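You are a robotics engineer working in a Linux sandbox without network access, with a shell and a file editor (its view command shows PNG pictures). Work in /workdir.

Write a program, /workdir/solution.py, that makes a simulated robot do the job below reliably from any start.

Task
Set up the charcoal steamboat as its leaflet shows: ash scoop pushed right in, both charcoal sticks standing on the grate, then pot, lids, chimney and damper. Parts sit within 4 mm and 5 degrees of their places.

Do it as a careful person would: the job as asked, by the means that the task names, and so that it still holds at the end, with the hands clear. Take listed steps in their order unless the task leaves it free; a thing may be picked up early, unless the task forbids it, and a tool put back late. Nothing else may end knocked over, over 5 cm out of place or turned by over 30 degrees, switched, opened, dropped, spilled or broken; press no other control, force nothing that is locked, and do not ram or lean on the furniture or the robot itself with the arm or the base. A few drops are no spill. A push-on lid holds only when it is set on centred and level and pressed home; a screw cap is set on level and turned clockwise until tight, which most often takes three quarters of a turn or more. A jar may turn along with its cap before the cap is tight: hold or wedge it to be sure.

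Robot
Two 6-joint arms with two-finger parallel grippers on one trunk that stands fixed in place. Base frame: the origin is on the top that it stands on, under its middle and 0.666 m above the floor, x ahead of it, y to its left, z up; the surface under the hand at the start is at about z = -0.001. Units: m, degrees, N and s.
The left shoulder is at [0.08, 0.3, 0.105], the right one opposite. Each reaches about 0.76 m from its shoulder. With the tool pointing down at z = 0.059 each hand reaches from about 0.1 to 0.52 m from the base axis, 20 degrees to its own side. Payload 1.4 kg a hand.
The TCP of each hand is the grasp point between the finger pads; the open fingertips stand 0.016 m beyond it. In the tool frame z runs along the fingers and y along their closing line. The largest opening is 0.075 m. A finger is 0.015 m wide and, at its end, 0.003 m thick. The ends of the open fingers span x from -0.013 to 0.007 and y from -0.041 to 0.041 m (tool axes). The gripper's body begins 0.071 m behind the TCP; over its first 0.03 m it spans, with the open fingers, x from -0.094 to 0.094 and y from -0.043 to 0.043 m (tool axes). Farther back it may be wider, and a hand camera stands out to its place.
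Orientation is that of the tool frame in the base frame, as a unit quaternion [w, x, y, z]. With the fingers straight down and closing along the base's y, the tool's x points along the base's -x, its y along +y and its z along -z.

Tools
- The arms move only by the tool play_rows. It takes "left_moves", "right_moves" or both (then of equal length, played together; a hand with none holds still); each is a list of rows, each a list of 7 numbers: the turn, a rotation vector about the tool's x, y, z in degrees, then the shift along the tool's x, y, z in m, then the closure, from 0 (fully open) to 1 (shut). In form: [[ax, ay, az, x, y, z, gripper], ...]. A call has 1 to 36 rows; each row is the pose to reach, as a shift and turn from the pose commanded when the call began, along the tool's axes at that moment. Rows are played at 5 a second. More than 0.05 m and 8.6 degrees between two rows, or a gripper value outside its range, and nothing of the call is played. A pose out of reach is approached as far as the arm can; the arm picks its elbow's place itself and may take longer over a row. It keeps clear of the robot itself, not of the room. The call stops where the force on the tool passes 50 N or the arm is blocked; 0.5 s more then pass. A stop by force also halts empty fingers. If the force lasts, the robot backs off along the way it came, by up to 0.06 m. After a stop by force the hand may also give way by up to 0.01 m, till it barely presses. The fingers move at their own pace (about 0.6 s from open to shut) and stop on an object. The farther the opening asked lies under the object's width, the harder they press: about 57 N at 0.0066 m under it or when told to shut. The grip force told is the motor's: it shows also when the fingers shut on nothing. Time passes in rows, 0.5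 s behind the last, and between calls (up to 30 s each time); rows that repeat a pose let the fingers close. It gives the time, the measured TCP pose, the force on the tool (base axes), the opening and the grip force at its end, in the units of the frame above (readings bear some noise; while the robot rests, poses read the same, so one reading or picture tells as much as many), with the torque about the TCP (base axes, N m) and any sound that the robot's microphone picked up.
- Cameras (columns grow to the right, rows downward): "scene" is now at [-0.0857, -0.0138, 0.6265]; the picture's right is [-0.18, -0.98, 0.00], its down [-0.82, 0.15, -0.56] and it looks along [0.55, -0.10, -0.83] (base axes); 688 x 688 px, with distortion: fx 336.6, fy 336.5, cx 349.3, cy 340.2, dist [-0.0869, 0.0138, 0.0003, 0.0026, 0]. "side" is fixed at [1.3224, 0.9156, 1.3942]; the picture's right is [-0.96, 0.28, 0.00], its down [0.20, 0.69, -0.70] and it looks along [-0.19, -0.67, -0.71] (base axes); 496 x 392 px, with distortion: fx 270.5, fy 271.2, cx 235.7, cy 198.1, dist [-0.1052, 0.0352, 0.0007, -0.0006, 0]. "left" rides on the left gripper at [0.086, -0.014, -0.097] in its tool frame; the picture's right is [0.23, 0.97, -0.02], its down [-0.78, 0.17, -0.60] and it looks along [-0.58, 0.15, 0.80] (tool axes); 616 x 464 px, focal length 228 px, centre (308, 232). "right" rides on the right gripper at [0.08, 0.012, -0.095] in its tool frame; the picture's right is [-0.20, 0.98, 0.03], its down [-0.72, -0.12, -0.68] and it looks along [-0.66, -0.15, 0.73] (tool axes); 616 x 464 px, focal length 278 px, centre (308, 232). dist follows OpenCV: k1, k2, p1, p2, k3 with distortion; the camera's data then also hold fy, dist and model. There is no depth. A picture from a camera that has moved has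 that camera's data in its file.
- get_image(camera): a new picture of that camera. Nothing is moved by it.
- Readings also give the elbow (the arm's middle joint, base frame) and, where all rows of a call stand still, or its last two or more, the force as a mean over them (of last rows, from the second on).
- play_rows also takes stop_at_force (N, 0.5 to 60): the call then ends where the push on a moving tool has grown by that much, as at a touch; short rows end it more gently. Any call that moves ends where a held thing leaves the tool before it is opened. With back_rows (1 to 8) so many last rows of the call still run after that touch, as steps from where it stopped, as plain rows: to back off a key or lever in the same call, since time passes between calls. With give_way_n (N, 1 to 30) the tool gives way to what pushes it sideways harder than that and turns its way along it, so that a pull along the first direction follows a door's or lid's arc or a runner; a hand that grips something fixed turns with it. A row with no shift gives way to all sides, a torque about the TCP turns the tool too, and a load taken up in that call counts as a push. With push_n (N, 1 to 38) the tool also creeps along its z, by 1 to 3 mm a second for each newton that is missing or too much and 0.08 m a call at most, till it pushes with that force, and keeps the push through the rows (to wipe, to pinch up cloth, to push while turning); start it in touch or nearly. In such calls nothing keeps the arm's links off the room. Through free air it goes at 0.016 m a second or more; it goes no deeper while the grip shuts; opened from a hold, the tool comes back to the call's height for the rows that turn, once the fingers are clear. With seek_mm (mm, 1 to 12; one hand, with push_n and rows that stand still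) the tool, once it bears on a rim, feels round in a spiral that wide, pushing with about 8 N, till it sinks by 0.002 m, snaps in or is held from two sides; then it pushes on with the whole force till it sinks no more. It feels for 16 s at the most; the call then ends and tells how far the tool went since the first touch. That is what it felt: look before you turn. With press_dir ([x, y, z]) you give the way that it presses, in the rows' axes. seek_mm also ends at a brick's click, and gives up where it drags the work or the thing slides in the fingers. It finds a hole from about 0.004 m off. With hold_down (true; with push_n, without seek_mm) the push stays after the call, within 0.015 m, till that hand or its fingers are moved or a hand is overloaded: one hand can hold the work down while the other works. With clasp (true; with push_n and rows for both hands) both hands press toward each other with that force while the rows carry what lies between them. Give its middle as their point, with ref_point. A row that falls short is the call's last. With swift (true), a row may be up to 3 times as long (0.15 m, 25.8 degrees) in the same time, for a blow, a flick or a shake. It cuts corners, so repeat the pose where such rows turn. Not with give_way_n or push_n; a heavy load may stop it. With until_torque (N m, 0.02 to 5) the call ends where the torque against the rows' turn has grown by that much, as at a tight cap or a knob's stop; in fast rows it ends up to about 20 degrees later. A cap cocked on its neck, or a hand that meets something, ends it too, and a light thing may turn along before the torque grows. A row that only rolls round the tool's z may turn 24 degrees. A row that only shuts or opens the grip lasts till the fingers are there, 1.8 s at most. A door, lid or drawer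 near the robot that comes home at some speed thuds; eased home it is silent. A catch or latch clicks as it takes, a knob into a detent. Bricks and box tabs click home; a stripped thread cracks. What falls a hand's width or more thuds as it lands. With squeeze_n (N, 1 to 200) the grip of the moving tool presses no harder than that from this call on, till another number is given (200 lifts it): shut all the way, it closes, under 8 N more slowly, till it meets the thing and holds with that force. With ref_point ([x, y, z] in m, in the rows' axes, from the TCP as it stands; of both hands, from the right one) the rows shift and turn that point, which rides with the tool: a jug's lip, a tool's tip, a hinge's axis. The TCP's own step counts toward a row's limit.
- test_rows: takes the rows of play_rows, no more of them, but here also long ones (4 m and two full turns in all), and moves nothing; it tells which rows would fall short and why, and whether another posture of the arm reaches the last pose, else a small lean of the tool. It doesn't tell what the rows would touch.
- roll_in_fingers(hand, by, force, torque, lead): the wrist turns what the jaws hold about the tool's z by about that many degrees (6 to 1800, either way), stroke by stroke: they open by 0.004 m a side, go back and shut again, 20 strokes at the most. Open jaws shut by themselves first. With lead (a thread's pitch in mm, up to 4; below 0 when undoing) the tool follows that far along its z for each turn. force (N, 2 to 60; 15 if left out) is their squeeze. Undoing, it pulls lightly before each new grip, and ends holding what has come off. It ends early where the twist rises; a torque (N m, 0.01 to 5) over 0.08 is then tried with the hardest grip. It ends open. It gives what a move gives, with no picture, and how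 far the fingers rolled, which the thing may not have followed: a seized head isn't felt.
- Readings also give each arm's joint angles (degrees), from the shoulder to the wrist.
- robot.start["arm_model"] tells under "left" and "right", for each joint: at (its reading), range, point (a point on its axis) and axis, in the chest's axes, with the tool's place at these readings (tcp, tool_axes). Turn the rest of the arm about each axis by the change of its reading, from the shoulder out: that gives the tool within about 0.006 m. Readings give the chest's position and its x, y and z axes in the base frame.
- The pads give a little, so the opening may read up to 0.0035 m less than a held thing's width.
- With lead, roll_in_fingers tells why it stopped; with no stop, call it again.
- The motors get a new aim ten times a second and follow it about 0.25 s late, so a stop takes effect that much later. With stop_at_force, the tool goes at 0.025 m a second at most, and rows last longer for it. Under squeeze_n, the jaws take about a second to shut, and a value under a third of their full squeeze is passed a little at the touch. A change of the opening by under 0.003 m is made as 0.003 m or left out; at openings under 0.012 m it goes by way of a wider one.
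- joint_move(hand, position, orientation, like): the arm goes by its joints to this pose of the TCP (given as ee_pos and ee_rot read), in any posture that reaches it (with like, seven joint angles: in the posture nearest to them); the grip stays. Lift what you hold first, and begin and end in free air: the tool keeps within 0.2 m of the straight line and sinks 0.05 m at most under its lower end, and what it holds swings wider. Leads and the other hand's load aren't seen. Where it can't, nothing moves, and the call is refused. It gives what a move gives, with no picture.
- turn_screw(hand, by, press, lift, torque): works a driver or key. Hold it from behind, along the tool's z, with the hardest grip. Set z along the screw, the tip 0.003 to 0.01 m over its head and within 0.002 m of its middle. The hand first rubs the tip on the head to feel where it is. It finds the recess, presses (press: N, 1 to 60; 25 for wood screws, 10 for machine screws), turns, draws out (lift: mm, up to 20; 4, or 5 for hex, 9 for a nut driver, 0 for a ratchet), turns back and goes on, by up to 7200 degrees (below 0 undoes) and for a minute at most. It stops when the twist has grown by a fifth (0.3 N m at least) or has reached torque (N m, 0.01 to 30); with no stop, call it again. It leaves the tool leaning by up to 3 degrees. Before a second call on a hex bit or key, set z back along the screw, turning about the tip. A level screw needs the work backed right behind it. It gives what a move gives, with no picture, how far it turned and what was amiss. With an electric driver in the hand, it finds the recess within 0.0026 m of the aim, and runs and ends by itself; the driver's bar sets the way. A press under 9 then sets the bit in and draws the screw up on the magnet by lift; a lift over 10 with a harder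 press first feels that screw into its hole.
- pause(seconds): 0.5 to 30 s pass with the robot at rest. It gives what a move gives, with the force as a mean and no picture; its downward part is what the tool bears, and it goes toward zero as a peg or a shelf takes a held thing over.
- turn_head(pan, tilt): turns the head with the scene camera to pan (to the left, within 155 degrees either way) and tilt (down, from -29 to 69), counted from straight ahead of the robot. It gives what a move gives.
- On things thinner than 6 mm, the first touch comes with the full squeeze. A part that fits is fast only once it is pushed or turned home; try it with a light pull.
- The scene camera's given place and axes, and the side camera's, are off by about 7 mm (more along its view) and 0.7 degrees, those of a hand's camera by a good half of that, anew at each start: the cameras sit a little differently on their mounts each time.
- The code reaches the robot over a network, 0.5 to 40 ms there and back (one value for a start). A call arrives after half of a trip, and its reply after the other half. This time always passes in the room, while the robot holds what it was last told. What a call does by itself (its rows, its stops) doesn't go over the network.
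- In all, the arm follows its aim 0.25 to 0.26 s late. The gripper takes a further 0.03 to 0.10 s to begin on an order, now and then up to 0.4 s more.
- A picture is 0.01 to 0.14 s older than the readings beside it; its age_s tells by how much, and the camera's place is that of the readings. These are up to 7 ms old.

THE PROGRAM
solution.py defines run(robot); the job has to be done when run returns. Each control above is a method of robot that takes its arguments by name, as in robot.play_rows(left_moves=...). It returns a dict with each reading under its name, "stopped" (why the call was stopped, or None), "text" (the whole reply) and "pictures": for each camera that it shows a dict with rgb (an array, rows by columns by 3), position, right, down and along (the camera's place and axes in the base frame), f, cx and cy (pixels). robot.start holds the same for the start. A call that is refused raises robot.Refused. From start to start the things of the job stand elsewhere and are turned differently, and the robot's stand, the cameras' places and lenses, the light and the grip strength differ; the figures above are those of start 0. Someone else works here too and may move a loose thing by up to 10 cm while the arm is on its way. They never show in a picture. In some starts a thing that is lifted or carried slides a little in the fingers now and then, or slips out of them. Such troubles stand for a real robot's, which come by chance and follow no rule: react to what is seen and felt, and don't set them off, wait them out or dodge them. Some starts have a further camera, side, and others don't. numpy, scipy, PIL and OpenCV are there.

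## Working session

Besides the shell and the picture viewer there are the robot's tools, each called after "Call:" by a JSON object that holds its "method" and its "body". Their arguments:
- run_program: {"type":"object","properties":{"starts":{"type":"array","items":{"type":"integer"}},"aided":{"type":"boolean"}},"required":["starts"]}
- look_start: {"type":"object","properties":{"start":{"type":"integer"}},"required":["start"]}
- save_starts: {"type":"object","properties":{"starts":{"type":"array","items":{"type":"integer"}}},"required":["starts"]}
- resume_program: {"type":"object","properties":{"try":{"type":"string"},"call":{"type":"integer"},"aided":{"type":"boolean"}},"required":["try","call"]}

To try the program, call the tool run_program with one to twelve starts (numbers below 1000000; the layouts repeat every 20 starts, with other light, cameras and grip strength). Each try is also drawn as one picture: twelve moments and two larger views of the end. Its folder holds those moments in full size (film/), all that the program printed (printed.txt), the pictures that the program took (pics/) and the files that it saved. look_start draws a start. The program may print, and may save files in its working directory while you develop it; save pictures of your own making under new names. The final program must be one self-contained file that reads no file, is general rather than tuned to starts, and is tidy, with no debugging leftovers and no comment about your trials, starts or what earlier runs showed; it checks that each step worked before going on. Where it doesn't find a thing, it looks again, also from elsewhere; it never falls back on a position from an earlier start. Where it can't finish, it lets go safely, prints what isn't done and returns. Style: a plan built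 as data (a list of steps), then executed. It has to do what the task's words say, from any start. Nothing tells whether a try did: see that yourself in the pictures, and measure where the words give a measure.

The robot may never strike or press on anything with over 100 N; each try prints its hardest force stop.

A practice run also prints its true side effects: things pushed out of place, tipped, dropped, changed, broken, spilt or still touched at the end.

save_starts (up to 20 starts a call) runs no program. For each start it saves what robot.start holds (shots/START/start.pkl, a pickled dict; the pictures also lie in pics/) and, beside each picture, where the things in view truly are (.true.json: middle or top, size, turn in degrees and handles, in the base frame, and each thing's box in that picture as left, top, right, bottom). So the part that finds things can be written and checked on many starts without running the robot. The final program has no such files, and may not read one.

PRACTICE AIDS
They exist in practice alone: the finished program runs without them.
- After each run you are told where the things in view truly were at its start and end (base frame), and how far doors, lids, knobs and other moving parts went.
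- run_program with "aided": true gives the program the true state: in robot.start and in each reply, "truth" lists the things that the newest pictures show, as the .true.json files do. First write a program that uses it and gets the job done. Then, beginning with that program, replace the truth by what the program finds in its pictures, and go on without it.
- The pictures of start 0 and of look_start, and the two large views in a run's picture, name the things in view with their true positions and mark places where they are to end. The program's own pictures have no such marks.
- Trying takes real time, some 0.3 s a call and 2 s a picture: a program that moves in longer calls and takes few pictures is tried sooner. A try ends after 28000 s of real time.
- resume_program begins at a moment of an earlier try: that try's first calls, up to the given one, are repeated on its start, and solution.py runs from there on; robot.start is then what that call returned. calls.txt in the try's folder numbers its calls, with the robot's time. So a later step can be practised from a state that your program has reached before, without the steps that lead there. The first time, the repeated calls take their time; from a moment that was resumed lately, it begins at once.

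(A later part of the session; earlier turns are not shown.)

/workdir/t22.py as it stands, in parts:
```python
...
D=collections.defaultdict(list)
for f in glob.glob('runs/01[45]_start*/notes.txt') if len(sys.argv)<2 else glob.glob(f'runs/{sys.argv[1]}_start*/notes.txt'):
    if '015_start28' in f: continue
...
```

Call:
{"method": "run_program", "body": {"starts": [210,211,212,213,214,215,216,217,218,219]}}

```text
start 210: the program ran to its end; ended at 630 s after 446 calls; force stops 0; side effects: none; picture: runs/030_start210/film.png
truly, at the start (base frame, m): ash scoop middle [0.302, -0.18, 0.024], turned -107.0 degrees; fire grate middle [0.276, 0.086, 0.034], turned -103.0 degrees; charcoal stick middle [0.181, 0.178, 0.021], turned -129.0 degrees; charcoal stick middle [0.221, 0.266, 0.032], turned -15.0 degrees; steamboat pot middle [0.437, 0.192, 0.066], turned 43.0 degrees; half lid middle [0.496, -0.337, 0.024], turned 112.0 degrees; half lid middle [0.328, -0.407, 0.024], turned -114.0 degrees; chimney middle [0.524, -0.161, 0.047], turned -138.0 degrees; damper middle [0.512, -0.065, 0.028], turned 90.0 degrees; staff t-shirt middle [0.318, 0.485, 0.044], its own corners (two of the hem, then the upper outer ends) [[0.22, 0.472, 0.004], [0.329, 0.506, 0.001], [0.239, 0.349, 0.011], [0.244, 0.545, 0.0]], the middle of its top edge [0.434, 0.456, 0.004], 12% lying open; steamboat stand middle [0.334, -0.065, 0.048], turned -88.0 degrees; steamboat board middle [0.39, -0.063, 0.005], turned -88.0 degrees; steamboat leaflet middle [0.674, -0.053, 0.127], turned -88.0 degrees
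truly, at the end (base frame, m): ash scoop middle [0.294, -0.067, 0.036], turned -88.0 degrees; charcoal stick middle [0.334, -0.088, 0.083], turned 152.0 degrees; charcoal stick middle [0.333, -0.046, 0.083], turned -149.0 degrees; steamboat pot middle [0.334, -0.064, 0.133], turned -88.0 degrees; half lid middle [0.334, -0.014, 0.153], turned -178.0 degrees; half lid middle [0.337, -0.115, 0.153], turned 2.0 degrees; chimney middle [0.335, -0.064, 0.207], turned -164.0 degrees; damper middle [0.336, -0.065, 0.254], turned 62.0 degrees; staff t-shirt middle [0.318, 0.485, 0.044], its own corners (two of the hem, then the upper outer ends) [[0.22, 0.472, 0.004], [0.329, 0.506, 0.001], [0.239, 0.349, 0.011], [0.244, 0.545, 0.0]], the middle of its top edge [0.434, 0.456, 0.004], 12% lying open; steamboat stand middle [0.334, -0.065, 0.048], turned -88.0 degrees; steamboat board middle [0.39, -0.063, 0.005], turned -88.0 degrees
The steamboat is set up.

start 211: the program ran to its end; ended at 532 s after 353 calls; force stops 0; side effects: none; picture: runs/030_start211/film.png
truly, at the start (base frame, m): ash scoop middle [0.228, -0.143, 0.02], turned 102.0 degrees; fire grate middle [0.212, 0.179, 0.032], turned -36.0 degrees; charcoal stick middle [0.266, 0.352, 0.029], turned 171.0 degrees; charcoal stick middle [0.146, 0.42, 0.003], turned -127.0 degrees; steamboat pot middle [0.382, 0.229, 0.07], turned 50.0 degrees; half lid middle [0.379, -0.31, 0.019], turned 72.0 degrees; half lid middle [0.237, -0.292, 0.019], turned 37.0 degrees; chimney middle [0.452, -0.101, 0.048], turned 84.0 degrees; damper middle [0.429, -0.023, 0.025], turned 33.0 degrees; staff t-shirt middle [0.315, 0.555, 0.037], its own corners (two of the hem, then the upper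 outer ends) [[0.216, 0.555, -0.006], [0.327, 0.573, -0.008], [0.22, 0.428, 0.003], [0.249, 0.624, -0.009]], the middle of its top edge [0.427, 0.512, -0.005], 12% lying open; steamboat board middle [0.32, -0.004, -0.003], turned -95.0 degrees; steamboat leaflet middle [0.605, -0.029, 0.131], turned -95.0 degrees; steamboat stand middle [0.265, 0.0, 0.048], turned -95.0 degrees; rice wine bottle middle [0.09, 0.541, 0.126], turned -10.0 degrees
truly, at the end (base frame, m): ash scoop middle [0.224, 0.005, 0.034], turned -95.0 degrees; fire grate middle [0.264, 0.0, 0.086], turned -95.0 degrees; charcoal stick middle [0.264, -0.022, 0.091], turned 25.0 degrees; charcoal stick middle [0.266, 0.021, 0.091], turned 146.0 degrees; steamboat pot middle [0.266, 0.0, 0.151], turned 84.0 degrees; half lid middle [0.27, 0.052, 0.175], turned 175.0 degrees; half lid middle [0.261, -0.051, 0.175], turned -5.0 degrees; chimney middle [0.267, 0.0, 0.239], turned 110.0 degrees; damper middle [0.268, 0.0, 0.295], turned -1.0 degrees; staff t-shirt middle [0.315, 0.555, 0.037], its own corners (two of the hem, then the upper outer ends) [[0.216, 0.555, -0.006], [0.327, 0.573, -0.008], [0.22, 0.428, 0.003], [0.249, 0.624, -0.009]], the middle of its top edge [0.427, 0.512, -0.005], 12% lying open; rice wine bottle middle [0.09, 0.541, 0.126], turned -10.0 degrees; steamboat stand middle [0.265, 0.0, 0.048], turned -95.0 degrees; steamboat board middle [0.32, -0.004, -0.003], turned -95.0 degrees
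The steamboat is set up.

start 212: the program ran to its end; ended at 694 s after 411 calls; force stops 0; side effects: none; picture: runs/030_start212/film.png
truly, at the start (base frame, m): ash scoop middle [0.276, -0.187, 0.023], turned 77.0 degrees; fire grate middle [0.265, 0.1, 0.033], turned -112.0 degrees; charcoal stick middle [0.172, 0.201, 0.01], turned 91.0 degrees; charcoal stick middle [0.252, 0.24, 0.031], turned 107.0 degrees; steamboat pot middle [0.419, 0.152, 0.065], turned -35.0 degrees; half lid middle [0.408, -0.33, 0.023], turned -105.0 degrees; half lid middle [0.264, -0.325, 0.023], turned 61.0 degrees; chimney middle [0.449, -0.21, 0.046], turned 34.0 degrees; damper middle [0.471, -0.094, 0.027], turned 63.0 degrees; staff t-shirt middle [0.347, 0.435, 0.039], its own corners (two of the hem, then the upper outer ends) [[0.256, 0.433, 0.002], [0.358, 0.452, -0.001], [0.261, 0.317, 0.01], [0.285, 0.497, -0.001]], the middle of its top edge [0.45, 0.396, 0.002], 12% lying open; carton middle [0.596, 0.404, 0.074], turned -14.0 degrees; light soy bottle middle [0.607, -0.428, 0.122], turned -169.0 degrees; steamboat board middle [0.358, -0.077, 0.004], turned -94.0 degrees; steamboat stand middle [0.305, -0.073, 0.047], turned -94.0 degrees; steamboat leaflet middle [0.618, -0.097, 0.123], turned -94.0 degrees; peanuts jar middle [0.559, -0.569, 0.06], turned 60.0 degrees
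truly, at the end (base frame, m): ash scoop middle [0.268, -0.071, 0.035], turned -95.0 degrees; fire grate middle [0.307, -0.073, 0.078], turned -94.0 degrees; charcoal stick middle [0.309, -0.055, 0.082], turned 24.0 degrees; charcoal stick middle [0.305, -0.094, 0.082], turned -35.0 degrees; steamboat pot middle [0.306, -0.073, 0.131], turned -94.0 degrees; half lid middle [0.303, -0.12, 0.15], turned -4.0 degrees; half lid middle [0.309, -0.027, 0.15], turned 176.0 degrees; chimney middle [0.307, -0.073, 0.203], turned -32.0 degrees; damper middle [0.307, -0.073, 0.249], turned 29.0 degrees; staff t-shirt middle [0.347, 0.435, 0.039], its own corners (two of the hem, then the upper outer ends) [[0.256, 0.433, 0.002], [0.358, 0.452, -0.001], [0.261, 0.317, 0.01], [0.285, 0.497, -0.001]], the middle of its top edge [0.45, 0.396, 0.002], 12% lying open; steamboat stand middle [0.305, -0.073, 0.047], turned -94.0 degrees; carton middle [0.596, 0.404, 0.074], turned -14.0 degrees; steamboat board middle [0.358, -0.077, 0.004], turned -94.0 degrees; light soy bottle middle [0.607, -0.428, 0.122], turned -169.0 degrees; peanuts jar middle [0.559, -0.569, 0.06], turned 60.0 degrees; folded staff t-shirt middle [0.206, 0.694, 0.027], turned -93.0 degrees
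Trying again, as the scoop has left the fingers.
Trying again, as the scoop has left the fingers.
Trying again, as the grate has left the fingers.
The steamboat is set up.

start 213: the program ran to its end; ended at 463 s after 326 calls; force stops 0; side effects: none; picture: runs/030_start213/film.png
truly, at the start (base frame, m): ash scoop middle [0.222, -0.19, 0.016], turned 83.0 degrees; fire grate middle [0.245, 0.094, 0.025], turned -50.0 degrees; charcoal stick middle [0.132, 0.146, 0.013], turned 33.0 degrees; charcoal stick middle [0.231, 0.189, 0.023], turned 144.0 degrees; steamboat pot middle [0.385, 0.154, 0.052], turned 175.0 degrees; half lid middle [0.342, -0.327, 0.016], turned -94.0 degrees; half lid middle [0.235, -0.305, 0.016], turned -107.0 degrees; chimney middle [0.423, -0.128, 0.036], turned 67.0 degrees; damper middle [0.436, -0.07, 0.02], turned 53.0 degrees; staff t-shirt middle [0.316, 0.426, 0.034], its own corners (two of the hem, then the upper outer ends) [[0.226, 0.425, -0.002], [0.327, 0.442, -0.005], [0.229, 0.311, 0.005], [0.255, 0.488, -0.005]], the middle of its top edge [0.417, 0.385, -0.002], 12% lying open; steamboat leaflet middle [0.578, -0.11, 0.107], turned -94.0 degrees; steamboat board middle [0.318, -0.079, -0.001], turned -95.0 degrees; steamboat stand middle [0.269, -0.075, 0.037], turned -95.0 degrees
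truly, at the end (base frame, m): ash scoop middle [0.232, -0.073, 0.026], turned -95.0 degrees; charcoal stick middle [0.268, -0.095, 0.067], turned -36.0 degrees; steamboat pot middle [0.268, -0.074, 0.11], turned 89.0 degrees; half lid middle [0.264, -0.119, 0.127], turned -5.0 degrees; half lid middle [0.272, -0.028, 0.127], turned 174.0 degrees; chimney middle [0.268, -0.074, 0.174], turned 32.0 degrees; damper middle [0.269, -0.074, 0.214], turned 18.0 degrees; staff t-shirt middle [0.316, 0.426, 0.034], its own corners (two of the hem, then the upper outer ends) [[0.226, 0.425, -0.002], [0.327, 0.442, -0.005], [0.229, 0.311, 0.005], [0.255, 0.488, -0.005]], the middle of its top edge [0.417, 0.385, -0.002], 12% lying open; steamboat stand middle [0.269, -0.075, 0.037], turned -95.0 degrees; steamboat board middle [0.318, -0.079, -0.001], turned -95.0 degrees; folded staff t-shirt middle [0.181, 0.683, 0.021], turned -94.0 degrees; folded staff t-shirt middle [0.175, 0.677, 0.003], turned -97.0 degrees; steamboat leaflet middle [0.578, -0.11, 0.107], turned -94.0 degrees
The steamboat is set up.

start 214: the program ran to its end; ended at 511 s after 352 calls; force stops 0; side effects: none; picture: runs/030_start214/film.png
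truly, at the start (base frame, m): ash scoop middle [0.247, -0.238, 0.019], turned 68.0 degrees; fire grate middle [0.248, 0.046, 0.029], turned -35.0 degrees; charcoal stick middle [0.189, 0.165, 0.027], turned -28.0 degrees; charcoal stick middle [0.186, 0.227, 0.027], turned 79.0 degrees; steamboat pot middle [0.378, 0.137, 0.061], turned 58.0 degrees; half lid middle [0.432, -0.343, 0.018], turned 92.0 degrees; half lid middle [0.284, -0.367, 0.018], turned 85.0 degrees; chimney middle [0.416, -0.203, 0.042], turned 169.0 degrees; damper middle [0.434, -0.093, 0.023], turned 111.0 degrees; black vinegar bottle middle [0.491, 0.45, 0.119], turned 11.0 degrees; staff t-shirt middle [0.264, 0.415, 0.036], its own corners (two of the hem, then the upper outer ends) [[0.173, 0.404, -0.003], [0.273, 0.433, -0.005], [0.191, 0.288, 0.006], [0.196, 0.471, -0.006]], the middle of its top edge [0.372, 0.387, -0.002], 12% lying open; steamboat board middle [0.328, -0.097, -0.001], turned -88.0 degrees; steamboat stand middle [0.278, -0.099, 0.042], turned -88.0 degrees; steamboat leaflet middle [0.595, -0.093, 0.126], turned -88.0 degrees; light soy bottle middle [0.053, -0.529, 0.119], turned -124.0 degrees
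truly, at the end (base frame, m): ash scoop middle [0.241, -0.101, 0.031], turned -88.0 degrees; fire grate middle [0.278, -0.1, 0.074], turned -89.0 degrees; charcoal stick middle [0.279, -0.119, 0.078], turned -28.0 degrees; charcoal stick middle [0.278, -0.082, 0.078], turned -30.0 degrees; steamboat pot middle [0.278, -0.099, 0.128], turned 92.0 degrees; half lid middle [0.28, -0.145, 0.147], turned 2.0 degrees; half lid middle [0.275, -0.053, 0.147], turned -178.0 degrees; chimney middle [0.278, -0.099, 0.2], turned 100.0 degrees; damper middle [0.279, -0.099, 0.247], turned 53.0 degrees; staff t-shirt middle [0.264, 0.415, 0.036], its own corners (two of the hem, then the upper outer ends) [[0.173, 0.404, -0.003], [0.273, 0.433, -0.005], [0.191, 0.288, 0.006], [0.196, 0.471, -0.006]], the middle of its top edge [0.372, 0.387, -0.002], 12% lying open; black vinegar bottle middle [0.491, 0.45, 0.119], turned 11.0 degrees; light soy bottle middle [0.053, -0.529, 0.119], turned -124.0 degrees; steamboat stand middle [0.278, -0.099, 0.042], turned -88.0 degrees; steamboat board middle [0.328, -0.097, -0.001], turned -88.0 degrees; folded staff t-shirt middle [0.096, 0.659, 0.023], turned -87.0 degrees; folded staff t-shirt middle [0.091, 0.653, 0.003], turned -90.0 degrees
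Trying again, as the chimney has left the fingers.
The steamboat is set up.

start 215: the program ran to its end; ended at 555 s after 369 calls; force stops 0; side effects: none; picture: runs/030_start215/film.png
truly, at the start (base frame, m): ash scoop middle [0.323, -0.088, 0.024], turned -98.0 degrees; fire grate middle [0.301, 0.215, 0.034], turned -168.0 degrees; charcoal stick middle [0.301, 0.297, 0.032], turned -53.0 degrees; charcoal stick middle [0.189, 0.352, 0.02], turned 129.0 degrees; steamboat pot middle [0.451, 0.3, 0.066], turned 82.0 degrees; half lid middle [0.529, -0.279, 0.024], turned 111.0 degrees; half lid middle [0.31, -0.257, 0.024], turned -71.0 degrees; chimney middle [0.543, -0.03, 0.047], turned 176.0 degrees; damper middle [0.503, 0.09, 0.028], turned 46.0 degrees; vacuum flask middle [0.228, -0.503, 0.14], turned 61.0 degrees; steamboat stand middle [0.355, 0.04, 0.048], turned -89.0 degrees; steamboat board middle [0.409, 0.042, 0.005], turned -89.0 degrees; rice wine bottle middle [0.57, 0.56, 0.132], turned -23.0 degrees; staff t-shirt middle [0.34, 0.609, 0.045], its own corners (two of the hem, then the upper outer ends) [[0.24, 0.597, 0.004], [0.351, 0.63, 0.0], [0.258, 0.469, 0.011], [0.264, 0.671, 0.0]], the middle of its top edge [0.46, 0.577, 0.004], 12% lying open; steamboat leaflet middle [0.703, 0.04, 0.141], turned -89.0 degrees
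truly, at the end (base frame, m): ash scoop middle [0.312, 0.039, 0.036], turned -89.0 degrees; fire grate middle [0.354, 0.04, 0.079], turned 91.0 degrees; charcoal stick middle [0.356, 0.017, 0.083], turned -150.0 degrees; charcoal stick middle [0.354, 0.062, 0.083], turned -28.0 degrees; steamboat pot middle [0.354, 0.041, 0.132], turned 92.0 degrees; half lid middle [0.353, 0.096, 0.152], turned -178.0 degrees; half lid middle [0.356, -0.013, 0.152], turned 1.0 degrees; chimney middle [0.355, 0.04, 0.205], turned 177.0 degrees; damper middle [0.355, 0.04, 0.251], turned 77.0 degrees; vacuum flask middle [0.228, -0.503, 0.14], turned 61.0 degrees; staff t-shirt middle [0.34, 0.609, 0.045], its own corners (two of the hem, then the upper outer ends) [[0.24, 0.597, 0.004], [0.351, 0.63, 0.0], [0.258, 0.469, 0.011], [0.264, 0.671, 0.0]], the middle of its top edge [0.46, 0.577, 0.004], 12% lying open; rice wine bottle middle [0.57, 0.56, 0.132], turned -23.0 degrees; steamboat stand middle [0.355, 0.04, 0.048], turned -89.0 degrees; steamboat board middle [0.409, 0.042, 0.005], turned -89.0 degrees
Trying again, as the scoop isn't where it was.
The steamboat is set up.

start 216: the program ran to its end; ended at 445 s after 317 calls; force stops 0; side effects: none; picture: runs/030_start216/film.png
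truly, at the start (base frame, m): ash scoop middle [0.27, -0.259, 0.015], turned 101.0 degrees; fire grate middle [0.226, -0.008, 0.024], turned -120.0 degrees; charcoal stick middle [0.198, 0.087, 0.022], turned 85.0 degrees; charcoal stick middle [0.087, 0.098, 0.012], turned 126.0 degrees; steamboat pot middle [0.355, 0.063, 0.051], turned 121.0 degrees; half lid middle [0.42, -0.404, 0.015], turned -96.0 degrees; half lid middle [0.307, -0.38, 0.015], turned 95.0 degrees; chimney middle [0.446, -0.273, 0.035], turned 178.0 degrees; damper middle [0.464, -0.069, 0.019], turned -87.0 degrees; staff t-shirt middle [0.245, 0.355, 0.032], its own corners (two of the hem, then the upper outer ends) [[0.158, 0.338, -0.003], [0.253, 0.373, -0.005], [0.181, 0.228, 0.004], [0.175, 0.404, -0.006]], the middle of its top edge [0.35, 0.334, -0.002], 12% lying open; steamboat board middle [0.337, -0.133, -0.002], turned -85.0 degrees; steamboat stand middle [0.286, -0.138, 0.035], turned -85.0 degrees; steamboat leaflet middle [0.589, -0.111, 0.106], turned -85.0 degrees; light soy bottle middle [0.166, -0.622, 0.114], turned -121.0 degrees; jug middle [0.823, -0.141, 0.143], turned -125.0 degrees; folded staff t-shirt middle [0.069, 0.58, 0.019], turned -84.0 degrees
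truly, at the end (base frame, m): ash scoop middle [0.251, -0.142, 0.025], turned -85.0 degrees; fire grate middle [0.286, -0.139, 0.062], turned 95.0 degrees; charcoal stick middle [0.287, -0.157, 0.065], turned 36.0 degrees; charcoal stick middle [0.285, -0.12, 0.065], turned 95.0 degrees; steamboat pot middle [0.287, -0.138, 0.108], turned 96.0 degrees; half lid middle [0.292, -0.182, 0.124], turned 5.0 degrees; half lid middle [0.283, -0.093, 0.124], turned -175.0 degrees; chimney middle [0.288, -0.138, 0.169], turned 122.0 degrees; damper middle [0.288, -0.137, 0.209], turned -52.0 degrees; staff t-shirt middle [0.245, 0.355, 0.032], its own corners (two of the hem, then the upper outer ends) [[0.158, 0.338, -0.003], [0.253, 0.373, -0.005], [0.181, 0.228, 0.004], [0.175, 0.404, -0.006]], the middle of its top edge [0.35, 0.334, -0.002], 12% lying open; steamboat stand middle [0.286, -0.138, 0.035], turned -85.0 degrees; light soy bottle middle [0.166, -0.622, 0.114], turned -121.0 degrees; steamboat board middle [0.337, -0.133, -0.002], turned -85.0 degrees; folded staff t-shirt middle [0.069, 0.58, 0.019], turned -84.0 degrees; folded staff t-shirt middle [0.064, 0.574, 0.002], turned -86.0 degrees; steamboat leaflet middle [0.589, -0.111, 0.106], turned -85.0 degrees
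The steamboat is set up.

start 217: the program ran to its end; ended at 505 s after 353 calls; force stops 0; side effects: none; picture: runs/030_start217/film.png
truly, at the start (base frame, m): ash scoop middle [0.282, -0.175, 0.018], turned 80.0 degrees; fire grate middle [0.27, 0.112, 0.027], turned -70.0 degrees; charcoal stick middle [0.156, 0.213, 0.006], turned -104.0 degrees; charcoal stick middle [0.22, 0.301, 0.025], turned 95.0 degrees; steamboat pot middle [0.437, 0.187, 0.058], turned -67.0 degrees; half lid middle [0.429, -0.341, 0.017], turned -62.0 degrees; half lid middle [0.294, -0.332, 0.017], turned 87.0 degrees; chimney middle [0.469, -0.127, 0.04], turned -131.0 degrees; damper middle [0.487, -0.03, 0.022], turned -55.0 degrees; staff t-shirt middle [0.348, 0.508, 0.037], its own corners (two of the hem, then the upper outer ends) [[0.25, 0.505, -0.002], [0.36, 0.527, -0.005], [0.257, 0.38, 0.005], [0.28, 0.574, -0.006]], the middle of its top edge [0.46, 0.467, -0.002], 12% lying open; peanuts jar middle [0.595, -0.496, 0.06], turned 84.0 degrees; steamboat board middle [0.367, -0.042, -0.001], turned -94.0 degrees; steamboat stand middle [0.311, -0.039, 0.04], turned -94.0 degrees; steamboat leaflet middle [0.648, -0.075, 0.114], turned -93.0 degrees
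truly, at the end (base frame, m): ash scoop middle [0.269, -0.036, 0.029], turned -94.0 degrees; fire grate middle [0.311, -0.039, 0.071], turned -94.0 degrees; charcoal stick middle [0.313, -0.018, 0.074], turned 85.0 degrees; charcoal stick middle [0.311, -0.061, 0.074], turned -34.0 degrees; steamboat pot middle [0.312, -0.038, 0.122], turned -93.0 degrees; half lid middle [0.309, -0.09, 0.141], turned -4.0 degrees; half lid middle [0.314, 0.014, 0.141], turned 176.0 degrees; chimney middle [0.312, -0.039, 0.192], turned -137.0 degrees; damper middle [0.313, -0.039, 0.236], turned 5.0 degrees; staff t-shirt middle [0.348, 0.508, 0.037], its own corners (two of the hem, then the upper outer ends) [[0.25, 0.505, -0.002], [0.36, 0.527, -0.005], [0.257, 0.38, 0.005], [0.28, 0.574, -0.006]], the middle of its top edge [0.46, 0.467, -0.002], 12% lying open; steamboat stand middle [0.311, -0.039, 0.04], turned -94.0 degrees; steamboat board middle [0.367, -0.042, -0.001], turned -94.0 degrees; peanuts jar middle [0.595, -0.496, 0.06], turned 84.0 degrees
The steamboat is set up.

start 218: the program ran to its end; ended at 516 s after 370 calls; force stops 0; side effects: none; picture: runs/030_start218/film.png
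truly, at the start (base frame, m): ash scoop middle [0.268, -0.132, 0.02], turned 90.0 degrees; fire grate middle [0.232, 0.142, 0.029], turned 103.0 degrees; charcoal stick middle [0.127, 0.248, 0.01], turned 87.0 degrees; charcoal stick middle [0.215, 0.296, 0.027], turned 24.0 degrees; steamboat pot middle [0.384, 0.204, 0.056], turned -47.0 degrees; half lid middle [0.421, -0.225, 0.02], turned 108.0 degrees; half lid middle [0.296, -0.249, 0.02], turned 93.0 degrees; chimney middle [0.427, -0.084, 0.04], turned -166.0 degrees; damper middle [0.431, 0.02, 0.024], turned -167.0 degrees; staff t-shirt middle [0.259, 0.48, 0.036], its own corners (two of the hem, then the upper outer ends) [[0.172, 0.466, 0.002], [0.268, 0.498, 0.0], [0.192, 0.356, 0.009], [0.192, 0.531, -0.001]], the middle of its top edge [0.363, 0.456, 0.002], 12% lying open; steamboat board middle [0.333, -0.008, 0.003], turned -87.0 degrees; steamboat stand middle [0.284, -0.011, 0.041], turned -87.0 degrees; steamboat leaflet middle [0.585, 0.006, 0.111], turned -87.0 degrees; food tin middle [0.08, 0.494, 0.051], turned 132.0 degrees
truly, at the end (base frame, m): ash scoop middle [0.248, -0.013, 0.03], turned -87.0 degrees; fire grate middle [0.283, -0.011, 0.068], turned 93.0 degrees; charcoal stick middle [0.283, 0.006, 0.071], turned -28.0 degrees; charcoal stick middle [0.285, -0.031, 0.071], turned -147.0 degrees; steamboat pot middle [0.285, -0.011, 0.114], turned -87.0 degrees; half lid middle [0.282, 0.034, 0.131], turned -178.0 degrees; half lid middle [0.287, -0.056, 0.131], turned 3.0 degrees; chimney middle [0.285, -0.012, 0.177], turned 169.0 degrees; damper middle [0.284, -0.012, 0.218], turned -168.0 degrees; staff t-shirt middle [0.259, 0.48, 0.036], its own corners (two of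 the hem, then the upper outer ends) [[0.172, 0.466, 0.002], [0.268, 0.498, 0.0], [0.192, 0.356, 0.009], [0.192, 0.531, -0.001]], the middle of its top edge [0.363, 0.456, 0.002], 12% lying open; food tin middle [0.08, 0.494, 0.051], turned 132.0 degrees; steamboat stand middle [0.284, -0.011, 0.041], turned -87.0 degrees; steamboat board middle [0.333, -0.008, 0.003], turned -87.0 degrees; folded staff t-shirt middle [0.092, 0.709, 0.024], turned -86.0 degrees; folded staff t-shirt middle [0.087, 0.703, 0.007], turned -88.0 degrees
The steamboat is set up.

start 219: the program ran to its end; ended at 598 s after 355 calls; force stops 0; side effects: none; picture: runs/030_start219/film.png
truly, at the start (base frame, m): ash scoop middle [0.306, -0.168, 0.014], turned 90.0 degrees; fire grate middle [0.249, 0.111, 0.023], turned 95.0 degrees; charcoal stick middle [0.24, 0.185, 0.021], turned 100.0 degrees; charcoal stick middle [0.066, 0.16, 0.011], turned -30.0 degrees; steamboat pot middle [0.402, 0.178, 0.05], turned 94.0 degrees; half lid middle [0.453, -0.272, 0.014], turned -95.0 degrees; half lid middle [0.299, -0.3, 0.014], turned -112.0 degrees; chimney middle [0.47, -0.139, 0.034], turned -122.0 degrees; damper middle [0.448, 0.002, 0.018], turned 116.0 degrees; staff t-shirt middle [0.254, 0.475, 0.033], its own corners (two of the hem, then the upper outer ends) [[0.163, 0.456, -0.004], [0.262, 0.494, -0.007], [0.19, 0.341, 0.003], [0.18, 0.525, -0.007]], the middle of its top edge [0.365, 0.455, -0.004], 12% lying open; steamboat stand middle [0.311, -0.04, 0.035], turned -84.0 degrees; spray bottle middle [0.67, -0.395, 0.123], turned 77.0 degrees; steamboat board middle [0.36, -0.034, -0.003], turned -84.0 degrees; steamboat leaflet middle [0.63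, -0.025, 0.104], turned -84.0 degrees
truly, at the end (base frame, m): ash scoop middle [0.271, -0.044, 0.024], turned -84.0 degrees; fire grate middle [0.31, -0.041, 0.062], turned 95.0 degrees; charcoal stick middle [0.313, -0.061, 0.065], turned -24.0 degrees; charcoal stick middle [0.308, -0.02, 0.065], turned 96.0 degrees; steamboat pot middle [0.31, -0.042, 0.108], turned 95.0 degrees; half lid middle [0.315, -0.088, 0.125], turned 5.0 degrees; half lid middle [0.306, 0.009, 0.125], turned -175.0 degrees; chimney middle [0.31, -0.041, 0.171], turned -176.0 degrees; damper middle [0.311, -0.042, 0.212], turned -179.0 degrees; staff t-shirt middle [0.254, 0.475, 0.033], its own corners (two of the hem, then the upper outer ends) [[0.163, 0.456, -0.004], [0.262, 0.494, -0.007], [0.19, 0.341, 0.003], [0.18, 0.525, -0.007]], the middle of its top edge [0.365, 0.455, -0.004], 12% lying open; steamboat stand middle [0.311, -0.04, 0.035], turned -84.0 degrees; steamboat board middle [0.36, -0.034, -0.003], turned -84.0 degrees; spray bottle middle [0.67, -0.395, 0.123], turned 77.0 degrees
The steamboat is set up.
```

```bash
cd /workdir && ls runs/030_start210/film | tail -5 && cat > endm.py <<'E'
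import sys,glob,cv2,numpy as np
ims=[]
for d in sorted(glob.glob(f'runs/{sys.argv[1]}_start*')):
    fs=sorted(f for f in glob.glob(d+'/film/*') if f.endswith(('png','jpg')))
    im=cv2.imread(fs[int(sys.argv[2])]); h,w=im.shape[:2]; im=cv2.resize(im,(400,int(400*h/w)),interpolation=cv2.INTER_AREA)
    c=np.zeros((400,400,3),np.uint8); c[:min(400,len(im))]=im[:400]; cv2.putText(c,d[-3:],(5,22),0,.8,(0,0,255),2); ims.append(c)
cv2.imwrite('v/ends_'+sys.argv[1]+'.png',np.vstack([np.hstack(ims[:5]),np.hstack(ims[5:10])]))
E
python endm.py 030 -1
```

```text
07_253s.png
08_317s.png
09_423s.png
10_527s.png
11_630s.png
```

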